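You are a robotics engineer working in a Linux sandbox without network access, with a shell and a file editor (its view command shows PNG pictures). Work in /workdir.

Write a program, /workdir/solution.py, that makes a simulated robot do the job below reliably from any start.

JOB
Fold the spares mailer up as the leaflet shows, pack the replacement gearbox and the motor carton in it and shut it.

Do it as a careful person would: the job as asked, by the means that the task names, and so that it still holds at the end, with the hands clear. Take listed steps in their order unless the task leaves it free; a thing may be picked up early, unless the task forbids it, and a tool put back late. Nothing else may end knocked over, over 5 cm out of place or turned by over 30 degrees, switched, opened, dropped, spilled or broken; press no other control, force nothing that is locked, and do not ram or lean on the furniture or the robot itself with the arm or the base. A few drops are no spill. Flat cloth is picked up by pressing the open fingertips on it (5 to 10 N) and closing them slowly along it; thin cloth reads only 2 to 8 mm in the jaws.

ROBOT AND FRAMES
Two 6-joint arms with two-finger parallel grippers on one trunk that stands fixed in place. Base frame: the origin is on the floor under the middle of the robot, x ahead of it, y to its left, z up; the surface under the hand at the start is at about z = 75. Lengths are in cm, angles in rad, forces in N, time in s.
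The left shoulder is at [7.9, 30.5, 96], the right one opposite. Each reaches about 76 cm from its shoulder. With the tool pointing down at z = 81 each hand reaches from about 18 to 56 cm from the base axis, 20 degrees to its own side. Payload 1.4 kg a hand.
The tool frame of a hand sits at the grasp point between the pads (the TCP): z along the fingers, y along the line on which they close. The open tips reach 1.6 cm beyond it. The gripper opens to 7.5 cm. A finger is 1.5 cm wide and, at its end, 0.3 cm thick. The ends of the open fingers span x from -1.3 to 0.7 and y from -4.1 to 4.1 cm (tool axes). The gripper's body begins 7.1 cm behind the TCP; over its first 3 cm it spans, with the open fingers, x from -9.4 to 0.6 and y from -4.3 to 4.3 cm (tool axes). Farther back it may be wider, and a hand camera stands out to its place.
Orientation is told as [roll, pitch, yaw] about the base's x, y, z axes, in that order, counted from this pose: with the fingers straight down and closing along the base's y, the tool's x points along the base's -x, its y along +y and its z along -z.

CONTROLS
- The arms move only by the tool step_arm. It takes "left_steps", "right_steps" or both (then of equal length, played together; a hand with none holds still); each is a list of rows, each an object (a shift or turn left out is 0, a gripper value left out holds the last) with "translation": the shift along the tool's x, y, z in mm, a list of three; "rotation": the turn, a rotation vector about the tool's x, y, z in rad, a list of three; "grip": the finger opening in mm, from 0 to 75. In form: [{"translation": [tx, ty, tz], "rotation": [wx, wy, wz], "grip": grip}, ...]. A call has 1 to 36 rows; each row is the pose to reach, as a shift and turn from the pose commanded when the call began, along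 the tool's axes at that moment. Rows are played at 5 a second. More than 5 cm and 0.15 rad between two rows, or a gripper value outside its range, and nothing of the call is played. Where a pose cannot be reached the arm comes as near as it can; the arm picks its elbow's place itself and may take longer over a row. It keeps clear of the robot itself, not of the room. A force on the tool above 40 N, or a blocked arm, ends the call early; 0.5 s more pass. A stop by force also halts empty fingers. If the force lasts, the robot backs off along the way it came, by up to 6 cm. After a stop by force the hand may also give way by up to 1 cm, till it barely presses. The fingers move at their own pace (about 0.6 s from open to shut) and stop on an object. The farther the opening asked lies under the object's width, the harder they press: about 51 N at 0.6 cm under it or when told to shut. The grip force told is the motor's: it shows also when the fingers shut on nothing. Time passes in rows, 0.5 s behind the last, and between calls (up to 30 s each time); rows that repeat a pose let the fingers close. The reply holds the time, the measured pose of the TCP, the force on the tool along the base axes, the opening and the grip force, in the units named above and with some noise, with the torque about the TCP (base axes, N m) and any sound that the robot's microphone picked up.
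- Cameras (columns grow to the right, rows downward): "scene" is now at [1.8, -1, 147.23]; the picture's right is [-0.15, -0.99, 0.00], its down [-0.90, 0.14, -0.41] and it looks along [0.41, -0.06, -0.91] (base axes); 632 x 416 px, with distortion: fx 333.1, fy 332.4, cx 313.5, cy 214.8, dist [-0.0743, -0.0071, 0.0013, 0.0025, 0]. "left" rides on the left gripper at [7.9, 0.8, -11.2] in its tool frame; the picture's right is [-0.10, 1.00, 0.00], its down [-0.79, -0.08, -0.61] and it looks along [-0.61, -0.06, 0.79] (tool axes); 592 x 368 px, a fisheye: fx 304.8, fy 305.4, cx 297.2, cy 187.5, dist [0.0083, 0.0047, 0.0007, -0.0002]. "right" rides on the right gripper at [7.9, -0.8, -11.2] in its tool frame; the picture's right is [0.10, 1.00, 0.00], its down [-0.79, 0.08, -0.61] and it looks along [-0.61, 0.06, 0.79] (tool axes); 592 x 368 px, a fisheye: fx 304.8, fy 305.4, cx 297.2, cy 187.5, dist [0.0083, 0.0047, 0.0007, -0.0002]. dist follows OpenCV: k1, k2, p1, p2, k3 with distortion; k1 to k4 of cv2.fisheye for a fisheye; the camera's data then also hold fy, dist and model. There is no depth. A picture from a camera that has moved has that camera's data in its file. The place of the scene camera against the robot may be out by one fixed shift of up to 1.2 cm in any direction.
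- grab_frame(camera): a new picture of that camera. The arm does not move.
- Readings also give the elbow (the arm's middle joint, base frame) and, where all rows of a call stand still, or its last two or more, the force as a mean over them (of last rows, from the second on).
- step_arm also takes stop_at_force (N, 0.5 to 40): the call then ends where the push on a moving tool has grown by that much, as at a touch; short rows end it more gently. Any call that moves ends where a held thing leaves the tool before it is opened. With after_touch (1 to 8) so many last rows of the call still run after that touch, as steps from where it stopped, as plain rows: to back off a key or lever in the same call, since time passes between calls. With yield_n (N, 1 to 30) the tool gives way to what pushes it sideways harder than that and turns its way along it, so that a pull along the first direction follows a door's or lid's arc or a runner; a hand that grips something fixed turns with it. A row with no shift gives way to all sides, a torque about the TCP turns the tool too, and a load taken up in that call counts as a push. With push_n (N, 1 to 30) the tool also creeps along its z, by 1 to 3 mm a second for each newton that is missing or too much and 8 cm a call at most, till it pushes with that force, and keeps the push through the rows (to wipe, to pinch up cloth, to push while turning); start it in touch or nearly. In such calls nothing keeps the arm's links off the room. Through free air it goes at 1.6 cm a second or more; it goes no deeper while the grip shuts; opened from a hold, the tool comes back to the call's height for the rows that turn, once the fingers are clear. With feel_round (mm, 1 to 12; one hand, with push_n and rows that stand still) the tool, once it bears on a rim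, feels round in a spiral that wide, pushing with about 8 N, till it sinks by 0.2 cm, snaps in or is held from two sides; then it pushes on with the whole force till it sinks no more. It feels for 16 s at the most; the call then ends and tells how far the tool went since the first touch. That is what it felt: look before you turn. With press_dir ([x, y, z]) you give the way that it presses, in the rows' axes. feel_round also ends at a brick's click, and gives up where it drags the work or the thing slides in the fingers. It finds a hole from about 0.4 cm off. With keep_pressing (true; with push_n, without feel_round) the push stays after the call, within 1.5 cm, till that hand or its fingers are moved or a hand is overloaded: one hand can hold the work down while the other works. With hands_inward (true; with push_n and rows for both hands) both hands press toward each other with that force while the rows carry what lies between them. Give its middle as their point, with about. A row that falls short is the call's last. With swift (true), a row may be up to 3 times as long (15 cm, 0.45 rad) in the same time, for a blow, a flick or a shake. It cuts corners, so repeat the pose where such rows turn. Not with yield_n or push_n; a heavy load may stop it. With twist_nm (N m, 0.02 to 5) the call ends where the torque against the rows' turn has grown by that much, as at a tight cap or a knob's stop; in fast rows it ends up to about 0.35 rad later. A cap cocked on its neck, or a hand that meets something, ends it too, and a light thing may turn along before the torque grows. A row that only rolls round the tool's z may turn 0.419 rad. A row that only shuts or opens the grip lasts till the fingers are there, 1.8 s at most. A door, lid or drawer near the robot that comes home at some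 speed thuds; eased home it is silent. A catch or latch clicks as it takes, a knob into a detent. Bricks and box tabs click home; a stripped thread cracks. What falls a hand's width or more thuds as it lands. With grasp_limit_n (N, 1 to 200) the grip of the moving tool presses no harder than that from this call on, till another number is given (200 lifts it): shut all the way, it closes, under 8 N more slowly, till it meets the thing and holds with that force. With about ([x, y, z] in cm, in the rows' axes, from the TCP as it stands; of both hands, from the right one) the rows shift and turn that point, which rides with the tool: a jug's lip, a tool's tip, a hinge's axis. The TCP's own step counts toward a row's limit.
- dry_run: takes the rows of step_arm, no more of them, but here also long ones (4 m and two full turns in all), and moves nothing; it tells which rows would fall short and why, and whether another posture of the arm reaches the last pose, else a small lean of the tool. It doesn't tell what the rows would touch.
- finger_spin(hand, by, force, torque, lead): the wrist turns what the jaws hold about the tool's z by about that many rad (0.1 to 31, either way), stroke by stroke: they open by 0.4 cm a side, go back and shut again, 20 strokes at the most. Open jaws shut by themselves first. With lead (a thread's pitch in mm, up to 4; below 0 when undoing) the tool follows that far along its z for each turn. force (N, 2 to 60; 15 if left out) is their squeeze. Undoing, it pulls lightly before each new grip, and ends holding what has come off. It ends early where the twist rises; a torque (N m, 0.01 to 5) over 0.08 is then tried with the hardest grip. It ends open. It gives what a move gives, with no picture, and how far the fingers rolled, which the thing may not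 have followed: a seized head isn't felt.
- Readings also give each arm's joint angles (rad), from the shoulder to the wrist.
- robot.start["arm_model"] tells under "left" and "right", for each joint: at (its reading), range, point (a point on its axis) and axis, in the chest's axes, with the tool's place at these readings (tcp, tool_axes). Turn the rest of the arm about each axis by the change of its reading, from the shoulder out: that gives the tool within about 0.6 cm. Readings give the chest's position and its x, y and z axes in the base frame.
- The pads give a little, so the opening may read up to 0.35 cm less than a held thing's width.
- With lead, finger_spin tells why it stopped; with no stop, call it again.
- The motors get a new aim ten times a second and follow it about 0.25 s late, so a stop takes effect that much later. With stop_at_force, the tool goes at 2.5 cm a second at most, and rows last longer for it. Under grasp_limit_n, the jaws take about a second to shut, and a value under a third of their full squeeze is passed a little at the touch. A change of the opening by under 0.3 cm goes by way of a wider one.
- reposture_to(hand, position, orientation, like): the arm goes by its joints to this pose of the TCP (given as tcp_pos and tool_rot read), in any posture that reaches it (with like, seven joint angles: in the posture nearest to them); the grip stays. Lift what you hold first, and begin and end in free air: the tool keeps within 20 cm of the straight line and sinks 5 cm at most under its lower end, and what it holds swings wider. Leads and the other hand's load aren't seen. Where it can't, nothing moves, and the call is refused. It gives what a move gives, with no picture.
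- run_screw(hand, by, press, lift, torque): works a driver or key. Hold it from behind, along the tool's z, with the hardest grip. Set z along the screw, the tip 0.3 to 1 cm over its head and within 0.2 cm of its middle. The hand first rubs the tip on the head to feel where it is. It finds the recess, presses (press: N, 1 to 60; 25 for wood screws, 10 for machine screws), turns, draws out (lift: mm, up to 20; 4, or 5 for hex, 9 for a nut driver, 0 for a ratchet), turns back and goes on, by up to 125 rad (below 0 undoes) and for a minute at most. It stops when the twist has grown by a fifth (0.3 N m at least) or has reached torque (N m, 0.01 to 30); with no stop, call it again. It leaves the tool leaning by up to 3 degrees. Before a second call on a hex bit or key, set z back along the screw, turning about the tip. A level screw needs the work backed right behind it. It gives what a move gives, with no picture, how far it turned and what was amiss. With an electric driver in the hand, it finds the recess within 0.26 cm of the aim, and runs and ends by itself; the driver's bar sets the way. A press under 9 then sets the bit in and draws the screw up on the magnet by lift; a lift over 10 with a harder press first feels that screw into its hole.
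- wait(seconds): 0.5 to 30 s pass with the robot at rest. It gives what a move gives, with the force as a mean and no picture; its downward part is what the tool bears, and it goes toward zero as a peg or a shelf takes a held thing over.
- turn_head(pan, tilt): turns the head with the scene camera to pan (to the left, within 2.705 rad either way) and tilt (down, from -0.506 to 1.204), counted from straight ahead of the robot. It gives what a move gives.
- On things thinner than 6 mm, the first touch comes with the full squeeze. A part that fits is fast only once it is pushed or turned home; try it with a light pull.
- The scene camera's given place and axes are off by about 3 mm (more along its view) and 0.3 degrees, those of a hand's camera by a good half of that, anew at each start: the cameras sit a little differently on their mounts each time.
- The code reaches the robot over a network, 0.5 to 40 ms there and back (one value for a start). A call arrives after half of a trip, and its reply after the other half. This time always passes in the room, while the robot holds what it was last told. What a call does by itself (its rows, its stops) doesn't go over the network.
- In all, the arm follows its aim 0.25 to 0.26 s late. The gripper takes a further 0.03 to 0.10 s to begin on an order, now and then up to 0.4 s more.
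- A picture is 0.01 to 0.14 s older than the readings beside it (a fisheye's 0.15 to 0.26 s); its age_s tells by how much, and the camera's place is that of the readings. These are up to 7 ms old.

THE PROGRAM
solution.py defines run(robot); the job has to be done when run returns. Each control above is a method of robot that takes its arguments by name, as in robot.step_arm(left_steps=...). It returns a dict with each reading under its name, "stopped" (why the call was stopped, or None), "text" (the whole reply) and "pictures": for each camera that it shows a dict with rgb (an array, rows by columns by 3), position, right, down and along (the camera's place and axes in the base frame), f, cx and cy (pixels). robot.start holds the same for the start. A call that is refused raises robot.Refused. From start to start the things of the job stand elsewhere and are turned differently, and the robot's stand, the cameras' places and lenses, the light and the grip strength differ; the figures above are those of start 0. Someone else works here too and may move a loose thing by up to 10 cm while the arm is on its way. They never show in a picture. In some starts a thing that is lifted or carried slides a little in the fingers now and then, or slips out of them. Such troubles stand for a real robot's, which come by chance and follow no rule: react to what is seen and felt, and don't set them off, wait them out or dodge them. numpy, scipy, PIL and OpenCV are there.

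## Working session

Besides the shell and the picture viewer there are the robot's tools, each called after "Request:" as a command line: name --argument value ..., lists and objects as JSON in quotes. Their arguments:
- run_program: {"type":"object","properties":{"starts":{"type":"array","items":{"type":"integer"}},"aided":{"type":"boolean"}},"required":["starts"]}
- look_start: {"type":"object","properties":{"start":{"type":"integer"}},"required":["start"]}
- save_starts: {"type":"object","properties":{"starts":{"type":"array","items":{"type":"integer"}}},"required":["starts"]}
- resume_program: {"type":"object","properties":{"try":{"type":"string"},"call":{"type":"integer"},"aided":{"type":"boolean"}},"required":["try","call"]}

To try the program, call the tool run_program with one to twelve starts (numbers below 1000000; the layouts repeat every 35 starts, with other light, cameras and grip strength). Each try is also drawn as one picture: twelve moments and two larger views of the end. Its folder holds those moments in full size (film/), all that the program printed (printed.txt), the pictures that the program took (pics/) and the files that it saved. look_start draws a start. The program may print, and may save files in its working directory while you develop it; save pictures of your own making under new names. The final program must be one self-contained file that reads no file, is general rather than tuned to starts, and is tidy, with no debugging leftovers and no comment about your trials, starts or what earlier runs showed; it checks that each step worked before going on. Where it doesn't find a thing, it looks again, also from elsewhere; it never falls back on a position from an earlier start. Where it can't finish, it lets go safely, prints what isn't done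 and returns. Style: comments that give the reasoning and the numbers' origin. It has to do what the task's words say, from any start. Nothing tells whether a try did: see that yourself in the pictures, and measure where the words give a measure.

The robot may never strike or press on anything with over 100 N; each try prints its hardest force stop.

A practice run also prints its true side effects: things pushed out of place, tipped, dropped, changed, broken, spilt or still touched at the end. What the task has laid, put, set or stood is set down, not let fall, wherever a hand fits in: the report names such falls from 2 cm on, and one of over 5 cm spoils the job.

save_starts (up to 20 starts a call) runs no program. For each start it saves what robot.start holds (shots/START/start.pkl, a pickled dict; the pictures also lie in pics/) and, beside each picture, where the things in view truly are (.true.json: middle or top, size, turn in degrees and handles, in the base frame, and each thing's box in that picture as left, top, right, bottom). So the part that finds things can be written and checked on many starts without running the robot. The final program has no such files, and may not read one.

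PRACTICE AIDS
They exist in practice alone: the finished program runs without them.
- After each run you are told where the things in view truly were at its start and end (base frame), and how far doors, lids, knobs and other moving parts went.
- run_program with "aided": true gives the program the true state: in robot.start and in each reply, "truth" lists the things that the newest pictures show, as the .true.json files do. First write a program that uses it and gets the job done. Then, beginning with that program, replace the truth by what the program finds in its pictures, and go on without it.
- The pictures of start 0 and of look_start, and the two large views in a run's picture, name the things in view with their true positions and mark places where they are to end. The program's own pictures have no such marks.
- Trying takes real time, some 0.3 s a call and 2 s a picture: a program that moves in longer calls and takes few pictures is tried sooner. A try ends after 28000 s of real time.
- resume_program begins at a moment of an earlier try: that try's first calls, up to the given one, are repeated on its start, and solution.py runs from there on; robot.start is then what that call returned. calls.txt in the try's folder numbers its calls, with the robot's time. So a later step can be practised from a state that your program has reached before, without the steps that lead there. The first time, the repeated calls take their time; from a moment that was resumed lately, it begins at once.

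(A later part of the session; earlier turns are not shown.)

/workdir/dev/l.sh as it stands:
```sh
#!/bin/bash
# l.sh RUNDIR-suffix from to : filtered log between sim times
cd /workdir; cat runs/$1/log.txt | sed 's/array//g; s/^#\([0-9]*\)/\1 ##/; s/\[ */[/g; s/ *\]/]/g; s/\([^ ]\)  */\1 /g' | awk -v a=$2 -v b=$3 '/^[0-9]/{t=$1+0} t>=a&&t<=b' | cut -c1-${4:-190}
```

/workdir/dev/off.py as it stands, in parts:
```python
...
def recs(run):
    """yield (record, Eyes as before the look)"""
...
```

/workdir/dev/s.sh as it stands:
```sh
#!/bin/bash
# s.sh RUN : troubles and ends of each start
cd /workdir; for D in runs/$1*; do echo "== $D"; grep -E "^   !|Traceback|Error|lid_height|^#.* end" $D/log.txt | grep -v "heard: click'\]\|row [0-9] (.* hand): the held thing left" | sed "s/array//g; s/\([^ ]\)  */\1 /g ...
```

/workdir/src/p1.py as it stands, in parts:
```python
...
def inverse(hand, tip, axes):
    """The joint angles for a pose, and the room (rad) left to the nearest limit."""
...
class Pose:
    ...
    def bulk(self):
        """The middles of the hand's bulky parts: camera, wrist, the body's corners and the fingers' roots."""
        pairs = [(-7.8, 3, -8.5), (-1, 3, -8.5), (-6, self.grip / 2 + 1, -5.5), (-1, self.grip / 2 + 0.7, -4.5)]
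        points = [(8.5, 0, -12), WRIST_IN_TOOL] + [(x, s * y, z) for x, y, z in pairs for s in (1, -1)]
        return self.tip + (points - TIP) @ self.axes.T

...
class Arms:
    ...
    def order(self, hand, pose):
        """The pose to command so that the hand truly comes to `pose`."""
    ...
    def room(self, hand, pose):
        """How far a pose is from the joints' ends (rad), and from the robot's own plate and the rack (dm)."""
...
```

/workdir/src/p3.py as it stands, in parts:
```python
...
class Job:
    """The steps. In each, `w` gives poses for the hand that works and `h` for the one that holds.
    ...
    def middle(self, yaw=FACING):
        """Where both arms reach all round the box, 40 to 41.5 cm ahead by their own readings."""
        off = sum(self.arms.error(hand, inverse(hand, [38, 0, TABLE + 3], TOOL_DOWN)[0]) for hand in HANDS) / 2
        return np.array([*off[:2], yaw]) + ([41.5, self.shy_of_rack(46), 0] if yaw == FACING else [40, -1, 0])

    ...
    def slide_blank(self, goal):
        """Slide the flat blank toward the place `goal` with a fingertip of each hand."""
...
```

Request:
run_program --starts '[60,62,63,64,65,66,69,61]' --aided true

```text
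start 60: the program ran to its end; ended at 628 s after 346 calls; force stops 0; side effects: none; picture: runs/057_start60/film.png
truly, at the start (base frame, cm): spares mailer middle [39.4, 2.1, 75.1], turned -110.0 degrees; replacement gearbox middle [51.7, 26.4, 76.0], turned 125.0 degrees; spares mailer inside top [39.8, 2.0, 75.3], turned -110.0 degrees; motor carton middle [59.4, -18.1, 76.0], turned -113.0 degrees; spares mailer right inner wall middle [33.3, -15.1, 75.1], turned to -0.0 degrees (shut 90.0, open 0.0); spares mailer right wall top middle [34.3, -12.1, 75.1], turned to -0.0 degrees (shut 90.0, open 0.0); spares mailer right outer wall middle [35.4, -9.0, 75.1], turned to -0.0 degrees (shut 90.0, open 0.0); spares mailer right front ear middle [28.9, -5.3, 75.1], turned to -0.0 degrees (shut 90.0, open 0.0); spares mailer right back ear middle [42.9, -10.2, 75.1], turned to 0.0 degrees (shut 90.0, open 0.0); spares mailer front wall middle [32.2, 4.7, 75.1], turned to 0.0 degrees (shut 90.0, open 0.0); spares mailer right lid wing middle [50.2, -12.1, 75.1], turned to 0.0 degrees (shut 90.0, open 0.0); spares mailer back wall middle [46.6, -0.4, 75.1], turned to -0.0 degrees (shut 90.0, open 0.0); spares mailer lid middle [53.6, -2.9, 75.1], turned to -0.0 degrees (shut 90.0, open 0.0); spares mailer left front ear middle [35.9, 14.5, 75.1], turned to -0.0 degrees (shut 90.0, open 0.0); spares mailer left outer wall middle [43.3, 13.3, 75.1], turned to -0.0 degrees (shut 90.0, open 0.0); spares mailer left back ear middle [49.9, 9.6, 75.1], turned to 0.0 degrees (shut 90.0, open 0.0)
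truly, at the end (base frame, cm): spares mailer middle [41.2, 2.2, 75.1], turned -177.0 degrees; replacement gearbox middle [41.5, -0.9, 76.3], turned 3.0 degrees; spares mailer inside top [41.2, 1.8, 75.3], turned -177.0 degrees; spares mailer front wall middle [40.9, 6.8, 78.1], turned to 91.3 degrees (shut 90.0, open 0.0); spares mailer tuck flap middle [41.0, 6.5, 78.0], turned to 85.7 degrees (shut 90.0, open 0.0); spares mailer right wall top middle [32.7, 1.7, 81.1], turned to 77.6 degrees (shut 90.0, open 0.0); spares mailer lid middle [41.2, 2.0, 80.8], turned to 93.6 degrees (shut 90.0, open 0.0); spares mailer right outer wall middle [32.4, 1.7, 78.1], turned to 89.7 degrees (shut 90.0, open 0.0); spares mailer right lid wing middle [33.7, 1.4, 78.7], turned to 94.3 degrees (shut 90.0, open 0.0); spares mailer right back ear middle [32.8, -0.9, 78.0], turned to 89.4 degrees (shut 90.0, open 0.0); spares mailer back wall middle [41.5, -2.5, 78.1], turned to 89.3 degrees (shut 90.0, open 0.0); spares mailer left wall top middle [49.7, 2.7, 81.1], turned to 77.5 degrees (shut 90.0, open 0.0)
truly, parts that move: spares mailer right inner wall turns from 90 (shut) to 0 (open) degrees: -0 at the start, -0 to 105.6 on the way, 101.5 at the end; spares mailer right wall top turns from 90 (shut) to 0 (open) degrees: -0 at the start, -0 to 90.8 on the way, 77.6 at the end; spares mailer right outer wall turns from 90 (shut) to 0 (open) degrees: -0 at the start, -0 to 90.4 on the way, 89.7 at the end; spares mailer right front ear turns from 90 (shut) to 0 (open) degrees: -0 at the start, -19.5 to 145.5 on the way, 89.4 at the end; spares mailer right back ear turns from 90 (shut) to 0 (open) degrees: 0 at the start, -14.5 to 151.1 on the way, 89.4 at the end; spares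 mailer front wall turns from 90 (shut) to 0 (open) degrees: 0 at the start, 0 to 145.1 on the way, 91.3 at the end; spares mailer right lid wing turns from 90 (shut) to 0 (open) degrees: 0 at the start, 0 to 162.7 on the way, 94.3 at the end; spares mailer back wall turns from 90 (shut) to 0 (open) degrees: -0 at the start, -0 to 143.1 on the way, 89.3 at the end
The mailer is folded, packed and shut.

start 62: the program ran to its end; ended at 621 s after 338 calls; force stops 0; side effects: none; picture: runs/057_start62/film.png
truly, at the start (base frame, cm): spares mailer middle [30.5, -19.9, 75.1], turned -174.0 degrees; replacement gearbox middle [33.0, 9.0, 76.0], turned 102.0 degrees; spares mailer inside top [30.5, -20.3, 75.3], turned -174.0 degrees; motor carton middle [41.9, -48.2, 76.0], turned -166.0 degrees; spares mailer front wall middle [29.7, -12.4, 75.1], turned to 0.0 degrees (shut 90.0, open 0.0); spares mailer right front ear middle [19.3, -13.6, 75.1], turned to -0.0 degrees (shut 90.0, open 0.0); spares mailer left front ear middle [40.1, -11.4, 75.1], turned to -0.0 degrees (shut 90.0, open 0.0); spares mailer right lid wing middle [22.3, -35.9, 75.1], turned to 0.0 degrees (shut 90.0, open 0.0); spares mailer tuck flap middle [32.8, -41.9, 75.1], turned to -0.0 degrees (shut 90.0, open 0.0); spares mailer right outer wall middle [18.8, -21.2, 75.1], turned to -0.0 degrees (shut 90.0, open 0.0); spares mailer left outer wall middle [42.2, -18.7, 75.1], turned to -0.0 degrees (shut 90.0, open 0.0); spares mailer right wall top middle [15.5, -21.5, 75.1], turned to -0.0 degrees (shut 90.0, open 0.0); spares mailer left wall top middle [45.5, -18.3, 75.1], turned to -0.0 degrees (shut 90.0, open 0.0); spares mailer lid middle [32.1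, -34.9, 75.1], turned to -0.0 degrees (shut 90.0, open 0.0); spares mailer back wall middle [31.3, -27.5, 75.1], turned to -0.0 degrees (shut 90.0, open 0.0); spares mailer right back ear middle [20.8, -28.4, 75.1], turned to 0.0 degrees (shut 90.0, open 0.0)
truly, at the end (base frame, cm): spares mailer middle [41.0, 0.9, 75.1], turned -177.0 degrees; replacement gearbox middle [41.3, -2.2, 76.3], turned 3.0 degrees; spares mailer inside top [41.0, 0.5, 75.3], turned -177.0 degrees; spares mailer front wall middle [40.7, 5.5, 78.1], turned to 91.3 degrees (shut 90.0, open 0.0); spares mailer tuck flap middle [40.8, 5.2, 78.0], turned to 85.7 degrees (shut 90.0, open 0.0); spares mailer right wall top middle [32.5, 0.5, 81.1], turned to 78.2 degrees (shut 90.0, open 0.0); spares mailer right inner wall middle [32.9, 0.5, 78.3], turned to 101.0 degrees (shut 90.0, open 0.0); spares mailer right outer wall middle [32.1, 0.4, 78.1], turned to 89.6 degrees (shut 90.0, open 0.0); spares mailer right lid wing middle [33.5, 0.1, 78.7], turned to 95.4 degrees (shut 90.0, open 0.0); spares mailer lid middle [41.0, 0.7, 80.8], turned to 93.6 degrees (shut 90.0, open 0.0); clipboard middle [35.5, 66.0, 75.9], turned -84.0 degrees; spares mailer right back ear middle [32.6, -2.2, 78.0], turned to 89.4 degrees (shut 90.0, open 0.0); spares mailer back wall middle [41.2, -3.8, 78.1], turned to 89.3 degrees (shut 90.0, open 0.0); spares mailer left front ear middle [49.3, 3.9, 77.9], turned to 89.4 degrees (shut 90.0, open 0.0)
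truly, parts that move: spares mailer front wall turns from 90 (shut) to 0 (open) degrees: 0 at the start, 0 to 145.4 on the way, 91.3 at the end; spares mailer right front ear turns from 90 (shut) to 0 (open) degrees: -0 at the start, -20.3 to 147.3 on the way, 89.4 at the end; spares mailer left front ear turns from 90 (shut) to 0 (open) degrees: -0 at the start, -20.3 to 146.7 on the way, 89.4 at the end; spares mailer right lid wing turns from 90 (shut) to 0 (open) degrees: 0 at the start, 0 to 164.9 on the way, 95.4 at the end; spares mailer tuck flap turns from 90 (shut) to 0 (open) degrees: -0 at the start, -1.1 to 116.2 on the way, 85.7 at the end; spares mailer right outer wall turns from 90 (shut) to 0 (open) degrees: -0 at the start, -0 to 90.5 on the way, 89.6 at the end; spares mailer left outer wall turns from 90 (shut) to 0 (open) degrees: -0 at the start, -0 to 90.4 on the way, 89.6 at the end; spares mailer right wall top turns from 90 (shut) to 0 (open) degrees: -0 at the start, -0 to 91.8 on the way, 78.2 at the end
The mailer is folded, packed and shut.

start 63: the program ran to its end; ended at 642 s after 362 calls; force stops 1, the hardest at 40 N; side effects: none; picture: runs/057_start63/film.png
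truly, at the start (base frame, cm): spares mailer middle [30.6, -6.0, 75.1], turned -64.0 degrees; replacement gearbox middle [49.3, 17.7, 76.0], turned -33.0 degrees; spares mailer inside top [31.0, -5.8, 75.3], turned -64.0 degrees; motor carton middle [45.4, -34.4, 76.0], turned 125.0 degrees; spares mailer right front ear middle [28.6, -18.7, 75.1], turned to -0.0 degrees (shut 90.0, open 0.0); spares mailer right inner wall middle [38.7, -22.3, 75.1], turned to -0.0 degrees (shut 90.0, open 0.0); spares mailer right wall top middle [37.3, -19.5, 75.1], turned to -0.0 degrees (shut 90.0, open 0.0); clipboard middle [40.5, 71.0, 75.9], turned -84.0 degrees; spares mailer right outer wall middle [35.8, -16.5, 75.1], turned to -0.0 degrees (shut 90.0, open 0.0); spares mailer left inner wall middle [22.5, 10.4, 75.1], turned to -0.0 degrees (shut 90.0, open 0.0); spares mailer left lid wing middle [39.7, 9.5, 75.1], turned to 0.0 degrees (shut 90.0, open 0.0); spares mailer left wall top middle [23.9, 7.5, 75.1], turned to -0.0 degrees (shut 90.0, open 0.0); spares mailer left back ear middle [32.6, 6.7, 75.1], turned to 0.0 degrees (shut 90.0, open 0.0)
truly, at the end (base frame, cm): spares mailer middle [41.6, 0.4, 75.1], turned 179.0 degrees; replacement gearbox middle [41.9, -2.6, 76.3], turned -176.0 degrees; spares mailer inside top [41.6, 0.0, 75.3], turned 179.0 degrees; spares mailer right wall top middle [33.1, 0.6, 81.1], turned to 78.2 degrees (shut 90.0, open 0.0); spares mailer front wall middle [41.7, 5.0, 78.1], turned to 91.3 degrees (shut 90.0, open 0.0); spares mailer tuck flap middle [41.7, 4.7, 78.0], turned to 85.7 degrees (shut 90.0, open 0.0); spares mailer right outer wall middle [32.7, 0.6, 78.1], turned to 89.6 degrees (shut 90.0, open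 0.0); spares mailer right lid wing middle [33.9, 0.2, 78.7], turned to 91.3 degrees (shut 90.0, open 0.0); spares mailer right back ear middle [33.0, -2.1, 78.0], turned to 89.4 degrees (shut 90.0, open 0.0); spares mailer back wall middle [41.5, -4.3, 78.1], turned to 89.3 degrees (shut 90.0, open 0.0); spares mailer lid middle [41.6, 0.2, 80.8], turned to 93.6 degrees (shut 90.0, open 0.0)
truly, parts that move: spares mailer right front ear turns from 90 (shut) to 0 (open) degrees: -0 at the start, -17.1 to 154.5 on the way, 89.4 at the end; spares mailer right inner wall turns from 90 (shut) to 0 (open) degrees: -0 at the start, -0 to 110.9 on the way, 101 at the end; spares mailer right wall top turns from 90 (shut) to 0 (open) degrees: -0 at the start, -0 to 90.5 on the way, 78.2 at the end; spares mailer right outer wall turns from 90 (shut) to 0 (open) degrees: -0 at the start, -0 to 90.5 on the way, 89.6 at the end; spares mailer left inner wall turns from 90 (shut) to 0 (open) degrees: -0 at the start, -0 to 107.1 on the way, 100.8 at the end; spares mailer left lid wing turns from 90 (shut) to 0 (open) degrees: 0 at the start, 0 to 163.5 on the way, 94.6 at the end; spares mailer left wall top turns from 90 (shut) to 0 (open) degrees: -0 at the start, -0.1 to 90.4 on the way, 78.4 at the end; spares mailer left back ear turns from 90 (shut) to 0 (open) degrees: 0 at the start, -19.1 to 143.7 on the way, 89.4 at the end
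The mailer is folded, packed and shut.

start 64: the program ran to its end; ended at 621 s after 343 calls; force stops 0; side effects: none; picture: runs/057_start64/film.png
truly, at the start (base frame, cm): spares mailer middle [39.5, -19.2, 75.1], turned -121.0 degrees; replacement gearbox middle [37.3, 4.3, 76.0], turned -29.0 degrees; spares mailer inside top [39.9, -19.4, 75.3], turned -121.0 degrees; motor carton middle [50.5, -46.1, 76.0], turned 72.0 degrees; spares mailer left front ear middle [38.5, -6.3, 75.1], turned to -0.0 degrees (shut 90.0, open 0.0); spares mailer front wall middle [33.0, -15.3, 75.1], turned to 0.0 degrees (shut 90.0, open 0.0); spares mailer left outer wall middle [45.6, -9.1, 75.1], turned to -0.0 degrees (shut 90.0, open 0.0); spares mailer left wall top middle [47.3, -6.2, 75.1], turned to -0.0 degrees (shut 90.0, open 0.0); spares mailer left inner wall middle [48.9, -3.5, 75.1], turned to -0.0 degrees (shut 90.0, open 0.0); spares mailer right front ear middle [27.7, -24.3, 75.1], turned to -0.0 degrees (shut 90.0, open 0.0); spares mailer right inner wall middle [30.1, -34.8, 75.1], turned to -0.0 degrees (shut 90.0, open 0.0); spares mailer right wall top middle [31.7, -32.1, 75.1], turned to -0.0 degrees (shut 90.0, open 0.0); spares mailer left back ear middle [51.3, -14.0, 75.1], turned to 0.0 degrees (shut 90.0, open 0.0); spares mailer back wall middle [46.0, -23.1, 75.1], turned to -0.0 degrees (shut 90.0, open 0.0); spares mailer right outer wall middle [33.4, -29.3, 75.1], turned to -0.0 degrees (shut 90.0, open 0.0); spares mailer right back ear middle [40.5, -32.0, 75.1], turned to 0.0 degrees (shut 90.0, open 0.0)
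truly, at the end (base frame, cm): spares mailer middle [41.8, 2.6, 75.1], turned -179.0 degrees; replacement gearbox middle [42.1, -0.5, 76.3], turned -175.0 degrees; spares mailer inside top [41.8, 2.2, 75.3], turned -179.0 degrees; motor carton middle [41.7, 3.8, 76.3], turned 178.0 degrees; spares mailer front wall middle [41.7, 7.1, 78.1], turned to 91.3 degrees (shut 90.0, open 0.0); spares mailer right wall top middle [33.2, 2.4, 81.1], turned to 79.0 degrees (shut 90.0, open 0.0); spares mailer tuck flap middle [41.7, 6.8, 78.0], turned to 85.7 degrees (shut 90.0, open 0.0); spares mailer right inner wall middle [33.6, 2.4, 78.3], turned to 100.1 degrees (shut 90.0, open 0.0); spares mailer right outer wall middle [32.9, 2.4, 78.1], turned to 89.6 degrees (shut 90.0, open 0.0); spares mailer right lid wing middle [34.3, 2.0, 78.7], turned to 95.2 degrees (shut 90.0, open 0.0); spares mailer lid middle [41.8, 2.3, 80.8], turned to 93.6 degrees (shut 90.0, open 0.0); spares mailer right back ear middle [33.3, -0.3, 78.0], turned to 89.4 degrees (shut 90.0, open 0.0); spares mailer back wall middle [41.8, -2.1, 78.1], turned to 89.3 degrees (shut 90.0, open 0.0)
truly, parts that move: spares mailer left front ear turns from 90 (shut) to 0 (open) degrees: -0 at the start, -24.1 to 152 on the way, 89.4 at the end; spares mailer front wall turns from 90 (shut) to 0 (open) degrees: 0 at the start, 0 to 146.8 on the way, 91.3 at the end; spares mailer left outer wall turns from 90 (shut) to 0 (open) degrees: -0 at the start, -0 to 90.5 on the way, 89.6 at the end; spares mailer left wall top turns from 90 (shut) to 0 (open) degrees: -0 at the start, -0 to 96.1 on the way, 79.1 at the end; spares mailer left inner wall turns from 90 (shut) to 0 (open) degrees: -0 at the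 start, -0 to 109.4 on the way, 100.2 at the end; spares mailer right front ear turns from 90 (shut) to 0 (open) degrees: -0 at the start, -24.1 to 152.4 on the way, 89.4 at the end; spares mailer right inner wall turns from 90 (shut) to 0 (open) degrees: -0 at the start, -0 to 109.7 on the way, 100.1 at the end; spares mailer right wall top turns from 90 (shut) to 0 (open) degrees: -0 at the start, -0 to 96.3 on the way, 79 at the end
The mailer is folded, packed and shut.

start 65: the program ran to its end; ended at 636 s after 357 calls; force stops 0; side effects: none; picture: runs/057_start65/film.png
truly, at the start (base frame, cm): spares mailer middle [39.6, 2.0, 75.1], turned -20.0 degrees; replacement gearbox middle [35.9, 38.8, 76.0], turned -97.0 degrees; spares mailer inside top [39.7, 2.4, 75.3], turned -20.0 degrees; motor carton middle [31.5, -11.8, 76.0], turned -51.0 degrees; spares mailer left lid wing middle [35.6, 19.5, 75.1], turned to 0.0 degrees (shut 90.0, open 0.0); spares mailer left back ear middle [32.3, 12.7, 75.1], turned to 0.0 degrees (shut 90.0, open 0.0); spares mailer left front ear middle [27.2, -1.3, 75.1], turned to -0.0 degrees (shut 90.0, open 0.0); spares mailer lid middle [44.8, 16.2, 75.1], turned to -0.0 degrees (shut 90.0, open 0.0); spares mailer tuck flap middle [47.3, 22.8, 75.1], turned to -0.0 degrees (shut 90.0, open 0.0); spares mailer front wall middle [37.0, -5.0, 75.1], turned to 0.0 degrees (shut 90.0, open 0.0); spares mailer left wall top middle [25.4, 7.3, 75.1], turned to -0.0 degrees (shut 90.0, open 0.0); spares mailer left inner wall middle [22.5, 8.4, 75.1], turned to -0.0 degrees (shut 90.0, open 0.0); spares mailer left outer wall middle [28.5, 6.2, 75.1], turned to -0.0 degrees (shut 90.0, open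 0.0); spares mailer back wall middle [42.2, 9.2, 75.1], turned to -0.0 degrees (shut 90.0, open 0.0); spares mailer right front ear middle [46.8, -8.6, 75.1], turned to -0.0 degrees (shut 90.0, open 0.0); spares mailer right lid wing middle [54.0, 12.7, 75.1], turned to 0.0 degrees (shut 90.0, open 0.0)
truly, at the end (base frame, cm): spares mailer middle [41.1, 2.0, 75.1], turned -179.0 degrees; replacement gearbox middle [41.6, -1.1, 76.3], turned 1.0 degrees; spares mailer inside top [41.1, 1.6, 75.3], turned -179.0 degrees; spares mailer front wall middle [41.0, 6.6, 78.1], turned to 91.3 degrees (shut 90.0, open 0.0); spares mailer right wall top middle [32.6, 1.9, 81.1], turned to 78.6 degrees (shut 90.0, open 0.0); spares mailer right outer wall middle [32.2, 1.9, 78.1], turned to 89.6 degrees (shut 90.0, open 0.0); spares mailer right lid wing middle [33.6, 1.5, 78.7], turned to 96.4 degrees (shut 90.0, open 0.0); spares mailer lid middle [41.1, 1.8, 80.8], turned to 93.6 degrees (shut 90.0, open 0.0); spares mailer back wall middle [41.2, -2.7, 78.1], turned to 89.3 degrees (shut 90.0, open 0.0); spares mailer right back ear middle [32.6, -0.8, 78.0], turned to 89.4 degrees (shut 90.0, open 0.0)
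truly, parts that move: spares mailer left lid wing turns from 90 (shut) to 0 (open) degrees: 0 at the start, 0 to 164.2 on the way, 96.5 at the end; spares mailer left back ear turns from 90 (shut) to 0 (open) degrees: 0 at the start, -11.2 to 144.5 on the way, 89.4 at the end; spares mailer left front ear turns from 90 (shut) to 0 (open) degrees: -0 at the start, -19.7 to 149.1 on the way, 89.3 at the end; spares mailer lid turns from 90 (shut) to 0 (open) degrees: -0 at the start, -6.2 to 103.5 on the way, 93.6 at the end; spares mailer tuck flap turns from 90 (shut) to 0 (open) degrees: -0 at the start, -1.2 to 120.1 on the way, 85.7 at the end; spares mailer front wall turns from 90 (shut) to 0 (open) degrees: 0 at the start, 0 to 145.2 on the way, 91.3 at the end; spares mailer left wall top turns from 90 (shut) to 0 (open) degrees: -0 at the start, -0 to 94.6 on the way, 78.6 at the end; spares mailer left inner wall turns from 90 (shut) to 0 (open) degrees: -0 at the start, -0 to 110.1 on the way, 100.6 at the end
The mailer is folded, packed and shut.

start 66: the program ran to its end; ended at 627 s after 353 calls; force stops 0; side effects: none; picture: runs/057_start66/film.png
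truly, at the start (base frame, cm): spares mailer middle [45.7, 17.6, 75.1], turned -134.0 degrees; replacement gearbox middle [45.8, 35.8, 76.0], turned -157.0 degrees; spares mailer inside top [45.9, 17.3, 75.3], turned -134.0 degrees; motor carton middle [41.4, -9.5, 76.0], turned 146.0 degrees; spares mailer front wall middle [40.2, 22.9, 75.1], turned to 0.0 degrees (shut 90.0, open 0.0); spares mailer left front ear middle [47.6, 30.3, 75.1], turned to -0.0 degrees (shut 90.0, open 0.0); spares mailer right front ear middle [33.0, 15.2, 75.1], turned to -0.0 degrees (shut 90.0, open 0.0); spares mailer left outer wall middle [53.9, 26.1, 75.1], turned to -0.0 degrees (shut 90.0, open 0.0); spares mailer right outer wall middle [37.4, 9.1, 75.1], turned to -0.0 degrees (shut 90.0, open 0.0); spares mailer left wall top middle [56.2, 28.4, 75.1], turned to -0.0 degrees (shut 90.0, open 0.0); spares mailer right wall top middle [35.1, 6.8, 75.1], turned to -0.0 degrees (shut 90.0, open 0.0); spares mailer back wall middle [51.1, 12.3, 75.1], turned to -0.0 degrees (shut 90.0, open 0.0); spares mailer left inner wall middle [58.4, 30.7, 75.1], turned to -0.0 degrees (shut 90.0, open 0.0); spares mailer right inner wall middle [32.9, 4.5, 75.1], turned to -0.0 degrees (shut 90.0, open 0.0); spares mailer left back ear middle [58.3, 19.9, 75.1], turned to 0.0 degrees (shut 90.0, open 0.0); spares mailer right back ear middle [43.7, 4.9, 75.1], turned to 0.0 degrees (shut 90.0, open 0.0)
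truly, at the end (base frame, cm): spares mailer middle [41.2, 1.8, 75.1], turned -179.0 degrees; replacement gearbox middle [41.7, -1.4, 76.3], turned 0.0 degrees; spares mailer inside top [41.3, 1.4, 75.3], turned -179.0 degrees; motor carton middle [40.9, 3.1, 76.3], turned -179.0 degrees; spares mailer right wall top middle [32.7, 1.7, 81.1], turned to 78.4 degrees (shut 90.0, open 0.0); spares mailer front wall middle [41.2, 6.3, 78.1], turned to 91.3 degrees (shut 90.0, open 0.0); spares mailer tuck flap middle [41.2, 6.0, 78.0], turned to 85.7 degrees (shut 90.0, open 0.0); spares mailer right inner wall middle [33.1, 1.7, 78.3], turned to 100.8 degrees (shut 90.0, open 0.0); spares mailer right outer wall middle [32.4, 1.7, 78.1], turned to 89.6 degrees (shut 90.0, open 0.0); spares mailer right lid wing middle [33.7, 1.3, 78.7], turned to 93.7 degrees (shut 90.0, open 0.0); spares mailer lid middle [41.3, 1.5, 80.8], turned to 93.6 degrees (shut 90.0, open 0.0); spares mailer right back ear middle [32.8, -1.0, 78.0], turned to 89.4 degrees (shut 90.0, open 0.0); spares mailer back wall middle [41.3, -2.9, 78.1], turned to 89.3 degrees (shut 90.0, open 0.0); spares mailer left front ear middle [49.7, 4.4, 77.9], turned to 89.4 degrees (shut 90.0, open 0.0)
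truly, parts that move: spares mailer front wall turns from 90 (shut) to 0 (open) degrees: 0 at the start, 0 to 146.3 on the way, 91.3 at the end; spares mailer left front ear turns from 90 (shut) to 0 (open) degrees: -0 at the start, -22.8 to 151.2 on the way, 89.4 at the end; spares mailer right front ear turns from 90 (shut) to 0 (open) degrees: -0 at the start, -22.8 to 146.5 on the way, 89.4 at the end; spares mailer left outer wall turns from 90 (shut) to 0 (open) degrees: -0 at the start, -0 to 90.4 on the way, 89.6 at the end; spares mailer right outer wall turns from 90 (shut) to 0 (open) degrees: -0 at the start, -0 to 90.5 on the way, 89.6 at the end; spares mailer left wall top turns from 90 (shut) to 0 (open) degrees: -0 at the start, -0 to 91.8 on the way, 78.4 at the end; spares mailer right wall top turns from 90 (shut) to 0 (open) degrees: -0 at the start, -0 to 91.9 on the way, 78.4 at the end; spares mailer back wall turns from 90 (shut) to 0 (open) degrees: -0 at the start, -0.1 to 140.9 on the way, 89.3 at the end
The mailer is folded, packed and shut.

start 69: the program ran to its end; ended at 618 s after 344 calls; force stops 0; side effects: none; picture: runs/057_start69/film.png
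truly, at the start (base frame, cm): spares mailer middle [36.2, -10.7, 75.1], turned -145.0 degrees; replacement gearbox middle [46.1, 23.2, 76.0], turned -29.0 degrees; spares mailer inside top [36.5, -11.0, 75.3], turned -145.0 degrees; motor carton middle [31.0, -39.9, 76.0], turned 43.0 degrees; spares mailer right back ear middle [32.0, -22.8, 75.1], turned to 0.0 degrees (shut 90.0, open 0.0); spares mailer right lid wing middle [36.9, -28.6, 75.1], turned to 0.0 degrees (shut 90.0, open 0.0); spares mailer back wall middle [40.6, -16.9, 75.1], turned to -0.0 degrees (shut 90.0, open 0.0); spares mailer lid middle [44.9, -22.9, 75.1], turned to -0.0 degrees (shut 90.0, open 0.0); spares mailer right outer wall middle [26.6, -17.5, 75.1], turned to -0.0 degrees (shut 90.0, open 0.0); spares mailer right wall top middle [23.9, -19.4, 75.1], turned to -0.0 degrees (shut 90.0, open 0.0); spares mailer right inner wall middle [21.3, -21.2, 75.1], turned to -0.0 degrees (shut 90.0, open 0.0); spares mailer tuck flap middle [49.0, -28.7, 75.1], turned to -0.0 degrees (shut 90.0, open 0.0); spares mailer right front ear middle [23.4, -10.6, 75.1], turned to -0.0 degrees (shut 90.0, open 0.0); spares mailer left back ear middle [49.1, -10.7, 75.1], turned to 0.0 degrees (shut 90.0, open 0.0); spares mailer left lid wing middle [52.9, -17.2, 75.1], turned to 0.0 degrees (shut 90.0, open 0.0); spares mailer front wall middle [31.9, -4.5, 75.1], turned to 0.0 degrees (shut 90.0, open 0.0)
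truly, at the end (base frame, cm): spares mailer middle [41.7, 1.7, 75.1], turned 180.0 degrees; replacement gearbox middle [42.0, -1.4, 76.3], turned -177.0 degrees; spares mailer inside top [41.7, 1.3, 75.3], turned 180.0 degrees; spares mailer right wall top middle [33.2, 1.7, 81.1], turned to 79.5 degrees (shut 90.0, open 0.0); spares mailer front wall middle [41.7, 6.3, 78.1], turned to 90.7 degrees (shut 90.0, open 0.0); spares mailer tuck flap middle [41.7, 6.0, 78.0], turned to 86.3 degrees (shut 90.0, open 0.0); spares mailer right inner wall middle [33.5, 1.7, 78.3], turned to 99.7 degrees (shut 90.0, open 0.0); spares mailer right outer wall middle [32.8, 1.7, 78.1], turned to 89.6 degrees (shut 90.0, open 0.0); spares mailer right lid wing middle [34.1, 1.4, 78.7], turned to 93.8 degrees (shut 90.0, open 0.0); spares mailer lid middle [41.7, 1.5, 80.8], turned to 93.1 degrees (shut 90.0, open 0.0); spares mailer right back ear middle [33.1, -0.9, 77.9], turned to 89.4 degrees (shut 90.0, open 0.0); spares mailer back wall middle [41.6, -3.0, 78.1], turned to 89.9 degrees (shut 90.0, open 0.0)
truly, parts that move: spares mailer right back ear turns from 90 (shut) to 0 (open) degrees: 0 at the start, -13.4 to 143.1 on the way, 89.4 at the end; spares mailer right lid wing turns from 90 (shut) to 0 (open) degrees: 0 at the start, 0 to 161.5 on the way, 93.8 at the end; spares mailer back wall turns from 90 (shut) to 0 (open) degrees: -0 at the start, -0 to 142.6 on the way, 89.9 at the end; spares mailer lid turns from 90 (shut) to 0 (open) degrees: -0 at the start, -8.4 to 98.8 on the way, 93.1 at the end; spares mailer right outer wall turns from 90 (shut) to 0 (open) degrees: -0 at the start, -0 to 90.5 on the way, 89.6 at the end; spares mailer right wall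 top turns from 90 (shut) to 0 (open) degrees: -0 at the start, -0 to 95.4 on the way, 79.5 at the end; spares mailer right inner wall turns from 90 (shut) to 0 (open) degrees: -0 at the start, -0 to 108.6 on the way, 99.7 at the end; spares mailer tuck flap turns from 90 (shut) to 0 (open) degrees: -0 at the start, -1.4 to 119.6 on the way, 86.3 at the end
The mailer is folded, packed and shut.

start 61: the program ran to its end; ended at 609 s after 341 calls; force stops 0; side effects: none; picture: runs/057_start61/film.png
truly, at the start (base frame, cm): spares mailer middle [39.5, -11.5, 75.1], turned 55.0 degrees; replacement gearbox middle [32.6, 22.1, 76.0], turned 137.0 degrees; spares mailer inside top [39.2, -11.2, 75.3], turned 55.0 degrees; motor carton middle [34.7, -42.1, 76.0], turned 3.0 degrees; spares mailer left outer wall middle [32.8, -21.1, 75.1], turned to -0.0 degrees (shut 90.0, open 0.0); spares mailer left wall top middle [30.9, -23.8, 75.1], turned to -0.0 degrees (shut 90.0, open 0.0); spares mailer left inner wall middle [29.1, -26.5, 75.1], turned to -0.0 degrees (shut 90.0, open 0.0); spares mailer left front ear middle [39.6, -24.3, 75.1], turned to -0.0 degrees (shut 90.0, open 0.0); spares mailer left back ear middle [27.4, -15.8, 75.1], turned to 0.0 degrees (shut 90.0, open 0.0); spares mailer tuck flap middle [21.4, 1.2, 75.1], turned to -0.0 degrees (shut 90.0, open 0.0); spares mailer right lid wing middle [32.9, 5.2, 75.1], turned to 0.0 degrees (shut 90.0, open 0.0); spares mailer lid middle [27.2, -2.8, 75.1], turned to -0.0 degrees (shut 90.0, open 0.0); spares mailer front wall middle [45.8, -15.8, 75.1], turned to 0.0 degrees (shut 90.0, open 0.0); spares mailer back wall middle [33.3, -7.1, 75.1], turned to -0.0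 degrees (shut 90.0, open 0.0); spares mailer left lid wing middle [21.6, -10.9, 75.1], turned to 0.0 degrees (shut 90.0, open 0.0); spares mailer right back ear middle [39.5, 1.4, 75.1], turned to 0.0 degrees (shut 90.0, open 0.0)
truly, at the end (base frame, cm): spares mailer middle [40.8, 0.3, 75.1], turned 179.0 degrees; replacement gearbox middle [41.3, -2.7, 76.3], turned 1.0 degrees; spares mailer inside top [40.8, -0.1, 75.3], turned 179.0 degrees; spares mailer front wall middle [40.9, 4.8, 78.1], turned to 91.3 degrees (shut 90.0, open 0.0); spares mailer right wall top middle [32.3, 0.4, 81.1], turned to 78.8 degrees (shut 90.0, open 0.0); spares mailer tuck flap middle [40.9, 4.5, 78.0], turned to 85.7 degrees (shut 90.0, open 0.0); spares mailer back wall middle [40.7, -4.4, 78.1], turned to 89.3 degrees (shut 90.0, open 0.0); spares mailer right inner wall middle [32.7, 0.4, 78.3], turned to 100.3 degrees (shut 90.0, open 0.0); spares mailer right outer wall middle [32.0, 0.4, 78.1], turned to 89.6 degrees (shut 90.0, open 0.0); spares mailer right back ear middle [32.2, -2.3, 78.0], turned to 89.4 degrees (shut 90.0, open 0.0); spares mailer right lid wing middle [33.2, 0.0, 78.7], turned to 93.3 degrees (shut 90.0, open 0.0); spares mailer lid middle [40.8, 0.0, 80.8], turned to 93.6 degrees (shut 90.0, open 0.0)
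truly, parts that move: spares mailer left outer wall turns from 90 (shut) to 0 (open) degrees: -0 at the start, -0 to 90.5 on the way, 89.6 at the end; spares mailer left wall top turns from 90 (shut) to 0 (open) degrees: -0 at the start, -0 to 93.5 on the way, 78.9 at the end; spares mailer left inner wall turns from 90 (shut) to 0 (open) degrees: -0 at the start, -0 to 108.7 on the way, 100.2 at the end; spares mailer left front ear turns from 90 (shut) to 0 (open) degrees: -0 at the start, -19.5 to 154.6 on the way, 89.3 at the end; spares mailer left back ear turns from 90 (shut) to 0 (open) degrees: 0 at the start, -18.5 to 142.5 on the way, 89.4 at the end; spares mailer tuck flap turns from 90 (shut) to 0 (open) degrees: -0 at the start, -1.4 to 118.9 on the way, 85.7 at the end; spares mailer right lid wing turns from 90 (shut) to 0 (open) degrees: 0 at the start, 0 to 160.4 on the way, 93.3 at the end; spares mailer lid turns from 90 (shut) to 0 (open) degrees: -0 at the start, -11.4 to 100.1 on the way, 93.6 at the end
The mailer is folded, packed and shut.
```

```bash
cd /workdir; dev/s.sh 057 250 | grep -v "^#\|lid_height"; grep -B3 -A6 "40 N\|force on" runs/057_start63/log.txt | sed 's/  */ /g' | cut -c1-220 | head -24; for d in runs/057_*; do grep "^#.*side_wall" $d/log.txt | sed 's/.*t[0-9] //' | cut -c1-110; done
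```

```text
== runs/057_start60
== runs/057_start61
== runs/057_start62
   ! view not learnt left
== runs/057_start63
   ! 55.9 call 45 ["right hand out of reach, approached as far as the arm can: row 19 (row 19: the arm would meet the robot's body; short by 1.7 cm and 0.052 rad)"]
   ! 58.7 call 48 ["right hand out of reach, approached as far as the arm can: row 4 (row 4: the arm would meet the robot's body; short by 0.6 cm and 0.035 rad)"]
   ! 61.6 call 51 ["right hand out of reach, approached as far as the arm can: row 4 (row 4: the arm would meet the robot's body; short by 0.6 cm and 0.035 rad)"]
   ! 65.9 call 54 ['stopped in row 12 (right hand): the force on the tool passed its limit at 40 N (the readings are from after the stop); the commanded pose is now the measured one']
== runs/057_start64
== runs/057_start65
== runs/057_start66
== runs/057_start69
63 _play+27: L[ 3.9 -14.3 1. ]F[0 0 0]w0.00 R[3.9 6.2 0.4]F[ 0 0 -1]w0.00 | 
63 _play+27: L[ 3.9 -14.3 1. ]F[0 0 0]w0.00 R[3.9 6.2 0.4]F[ 0 0 -1]w0.00 | 
63 slide_blank+26: L[ 3.9 -14.3 1. ]F[0 0 0]w0.00 R[3.9 6.2 0.4]F[ 0 0 -1]w0.00 | 
 ! 65.9 call 54 ['stopped in row 12 (right hand): the force on the tool passed its limit at 40 N (the readings are from after the stop); the commanded pose is now the measured one']
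72 _play+27: L[ 16.4 -10.7 0.7]F[ 2 3 -7]w0.00 R[ 5.4 -10.5 0.5]F[ 0 -6 -11]w0.00 | M[37.7, -0.1, 75.2] -9.0 t0
72 slide_blank+27: L[ 16.4 -10.7 0.7]F[ 2 3 -7]w0.00 R[ 5.4 -10.5 0.5]F[ 0 -6 -11]w0.00 | 
73 slide_blank+29: L[ 16.4 -10.7 5.4]F[0 0 2]w0.00 R[ 5.6 -10.5 5.2]F[1 1 1]w0.00 | 
76 slide_blank+30>park: L[ 37.8 -16.7 26.8]F[0 1 1]w0.00 R[26.8 15.3 26.8]F[-1 1 2]w0.00 | 
76 look call 60 pic 21 cost 2 at [38.1 0.6] 351 err [0.4 0.7] -0.1 
81 slide_blank+26: L[16.1 3.8 0.7]F[ 0 0 -10]w0.00 R[ 8.4 -4. 0.1]F[ 0 0 -7]w0.00 | 
F=87 B=75 lfe=87 lbe=80 rfe=86 rbe=90
F=87 B=82 LID=2 lfe=89 lbe=89 lo=90 lt=80 li=99 rfe=86 rbe=90
F=88 B=79 lfe=92 lbe=85 rfe=92 rbe=81
F=87 B=83 LID=2 lfe=92 lbe=85 rfe=89 rbe=89 ro=90 rt=81 ri=98
F=88 B=74 LID=3 lfe=88 lbe=85 rfe=88 rbe=88
F=87 B=83 LID=5 lfe=89 lbe=89 lo=90 lt=80 li=100 rfe=88 rbe=88
F=88 B=76 lfe=91 lbe=85 rfe=92 rbe=78
F=87 B=82 LID=2 lfe=91 lbe=85 rfe=89 rbe=89 rw=2 ro=90 rt=80 ri=99
F=87 B=74 lfe=91 lbe=88 rfe=91 rbe=84
F=87 B=85 LID=2 lfe=89 lbe=89 lo=90 lt=81 li=98 rfe=91 rbe=84
F=87 B=70 LID=2 lfe=89 lbe=86 rfe=86 rbe=85
F=87 B=84 LID=4 lfe=89 lbe=86 rfe=89 rbe=89 rw=2 ro=90 rt=81 ri=98
F=88 B=72 LID=3 lfe=90 lbe=83 rfe=87 rbe=85
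F=87 B=82 LID=5 lfe=89 lbe=89 lo=90 lt=80 li=100 rfe=87 rbe=85
F=88 B=71 lfe=92 lbe=86 rfe=92 rbe=85
F=87 B=84 LID=3 lfe=89 lbe=89 lo=90 lt=81 li=98 rfe=92 rbe=85
```

```bash
cd /workdir && dev/l.sh 057_start63 45 76 200; ls runs/057_start63/film; sed -n 44,56p runs/057_start63/calls.txt | cut -c1-200
cat > tmp/t_slide.py <<'EOF'
exec(open('/workdir/dev/off.py').read())
run='runs/057_start63'
for e,E in recs(run):
    if e['reply']['t']>56: break
    last=e,E
e,E=last
J=Job.__new__(Job); J.arms=E.arms; J.eyes=E; E.place=e['place']; E.arms.rack=e['rack']; print(E.place,J.middle())
n=0
def mv(paths,*a,**k):
    global n
    for h,p in paths.items():
        for q in p:
            o=J.arms.order(h,q); print(h,q.tip,'ord',o.tip,'z',o.axes[:,2],'cam',o.bulk()[0],'true cam',q.bulk()[0],'room %.2f'%J.arms.room(h,q),inverse(h,o.tip,o.axes)[0])
    n+=1
    if n==2: raise SystemExit
J.move=mv; J.height=lambda h:.4
J.slide_blank(np.array([41,0,2*np.pi]))
EOF
python3 tmp/t_slide.py | grep -v ^left
```

```text
45 put_down+1>carry: R[34.3 2.4 4.1]F[0 0 1]w2.71 | 
47 put_down+2>carry: R[35.1 1.2 0.7]F[0 -1 -1]w2.71 | 
48 set_aside+12>put_down: R[35.1 1.1 0.8]F[0 -1 -2]w6.01 | 
49 set_aside+12>put_down: R[34. 3.1 7.1]F[0 0 0]w6.01 | 
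51 set_aside+13>park: R[26.7 15.3 26.7]F[-1 1 2]w0.00 | 
   @ motor carton [45.1, -38.0, 76.0] 180.0 0 
51 look call 42 pic 18 cost 1 at [30.9 -5.3] 296 err [0.3 0.7] 0.4 
   find gearbox head pic 19 [49.5 43.8 0.] ([48.8, 42.9, 76.0], 0.0)
   find motor carton head pic 20 [45.5 -37.5 183.] ([45.1, -38.0, 76.0], 180.0)
   ! 55.9 call 45 ["right hand out of reach, approached as far as the arm can: row 19 (row 19: the arm would meet the robot's body; short by 1.7 cm and 0.052 rad)"]
   ! 58.7 call 48 ["right hand out of reach, approached as far as the arm can: row 4 (row 4: the arm would meet the robot's body; short by 0.6 cm and 0.035 rad)"]
   ! 61.6 call 51 ["right hand out of reach, approached as far as the arm can: row 4 (row 4: the arm would meet the robot's body; short by 0.6 cm and 0.035 rad)"]
63 _play+27: L[3.9 -14.3 1.]F[0 0 0]w0.00 R[3.9 6.2 0.4]F[0 0 -1]w0.00 | 
63 _play+27: L[3.9 -14.3 1.]F[0 0 0]w0.00 R[3.9 6.2 0.4]F[0 0 -1]w0.00 | 
63 slide_blank+26: L[3.9 -14.3 1.]F[0 0 0]w0.00 R[3.9 6.2 0.4]F[0 0 -1]w0.00 | 
   ! 65.9 call 54 ['stopped in row 12 (right hand): the force on the tool passed its limit at 40 N (the readings are from after the stop); the commanded pose is now the measured one']
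72 _play+27: L[16.4 -10.7 0.7]F[2 3 -7]w0.00 R[5.4 -10.5 0.5]F[0 -6 -11]w0.00 | M[37.7, -0.1, 75.2] -9.0 t0
72 slide_blank+27: L[16.4 -10.7 0.7]F[2 3 -7]w0.00 R[5.4 -10.5 0.5]F[0 -6 -11]w0.00 | 
73 slide_blank+29: L[16.4 -10.7 5.4]F[0 0 2]w0.00 R[5.6 -10.5 5.2]F[1 1 1]w0.00 | 
76 slide_blank+30>park: L[37.8 -16.7 26.8]F[0 1 1]w0.00 R[26.8 15.3 26.8]F[-1 1 2]w0.00 | 
76 look call 60 pic 21 cost 2 at [38.1 0.6] 351 err [0.4 0.7] -0.1 
00_0s.png
01_34s.png
02_95s.png
03_157s.png
04_243s.png
05_358s.png
06_427s.png
07_502s.png
08_526s.png
09_562s.png
10_588s.png
11_642s.png
44 51.4 s grab_frame
45 55.9 s step_arm
46 56.6 s reposture_to
47 57.4 s reposture_to
48 58.7 s step_arm
49 59.5 s reposture_to
50 60.2 s reposture_to
51 61.6 s step_arm
52 62.3 s reposture_to
53 63.1 s reposture_to
54 65.9 s step_arm
55 66.7 s reposture_to
56 67.4 s reposture_to
[30.94 -5.29  5.17] [41.81  0.28 -1.57]
right [ 27.35 -11.54  80.3 ] ord [ 27.   -11.96  80.88] z [ 0.45  0.32 -0.84] cam [ 13.47 -15.18  88.35] true cam [ 13.76 -14.9   87.59] room 0.02 [ 0.61 -0.1   2.73 -0.06  1.56  0.65]
right [ 27.35 -11.54  76.9 ] ord [ 27.02 -11.91  77.49] z [ 0.2   0.32 -0.93] cam [ 16.09 -15.13  88.41] true cam [ 13.76 -14.9   84.19] room 0.02 [0.5  0.19 2.54 0.07 1.38 0.62]
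right [ 27.35 -11.54  76.5 ] ord [ 27.02 -11.91  77.09] z [ 0.18  0.32 -0.93] cam [ 16.31 -15.13  88.23] true cam [ 13.76 -14.9   83.79] room 0.00 [0.49 0.22 2.52 0.08 1.37 0.62]
right [ 27.35 -11.54  75.3 ] ord [ 27.03 -11.89  75.9 ] z [ 0.1   0.32 -0.94] cam [ 17.24 -15.11  87.85] true cam [ 13.76 -14.9   82.59] room -0.03 [0.47 0.32 2.46 0.12 1.33 0.6 ]
right [ 27.35 -11.54  75.3 ] ord [ 25.65 -13.09  74.86] z [ 0.05  0.28 -0.96] cam [ 16.53 -15.95  87.43] true cam [ 13.76 -14.9   82.59] room -0.08 [0.46 0.35 2.47 0.15 1.34 0.58]
right [ 27.35 -11.54  75.3 ] ord [ 24.22 -14.32  73.95] z [-0.    0.23 -0.97] cam [ 15.8  -16.79  87.08] true cam [ 13.76 -14.9   82.59] room -0.11 [0.46 0.38 2.47 0.18 1.36 0.55]
right [ 31.87 -11.    75.4 ] ord [ 31.78 -12.81  75.23] z [ 0.42  0.25 -0.87] cam [ 18.45 -15.2   83.34] true cam [ 18.28 -14.36  82.69] room 0.02 [ 0.5   0.29  2.59 -0.26  1.55  0.57]
right [36.53 -9.84 75.4 ] ord [ 36.35 -11.56  75.11] z [ 0.47  0.26 -0.84] cam [ 22.6  -14.07  82.44] true cam [ 22.94 -13.2   82.69] room 0.43 [ 0.47  0.4   2.45 -0.28  1.55  0.53]
right [41.15 -8.03 75.4 ] ord [40.76 -9.69 74.85] z [ 0.46  0.27 -0.84] cam [ 27.08 -12.33  82.29] true cam [ 27.56 -11.39  82.69] room 0.82 [ 0.46  0.53  2.24 -0.19  1.53  0.52]
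right [45.52 -5.62 75.4 ] ord [44.84 -7.24 74.49] z [ 0.45  0.28 -0.85] cam [31.27 -9.98 82.06] true cam [31.93 -8.98 82.69] room 1.05 [ 0.46  0.66  2.   -0.07  1.52  0.52]
```

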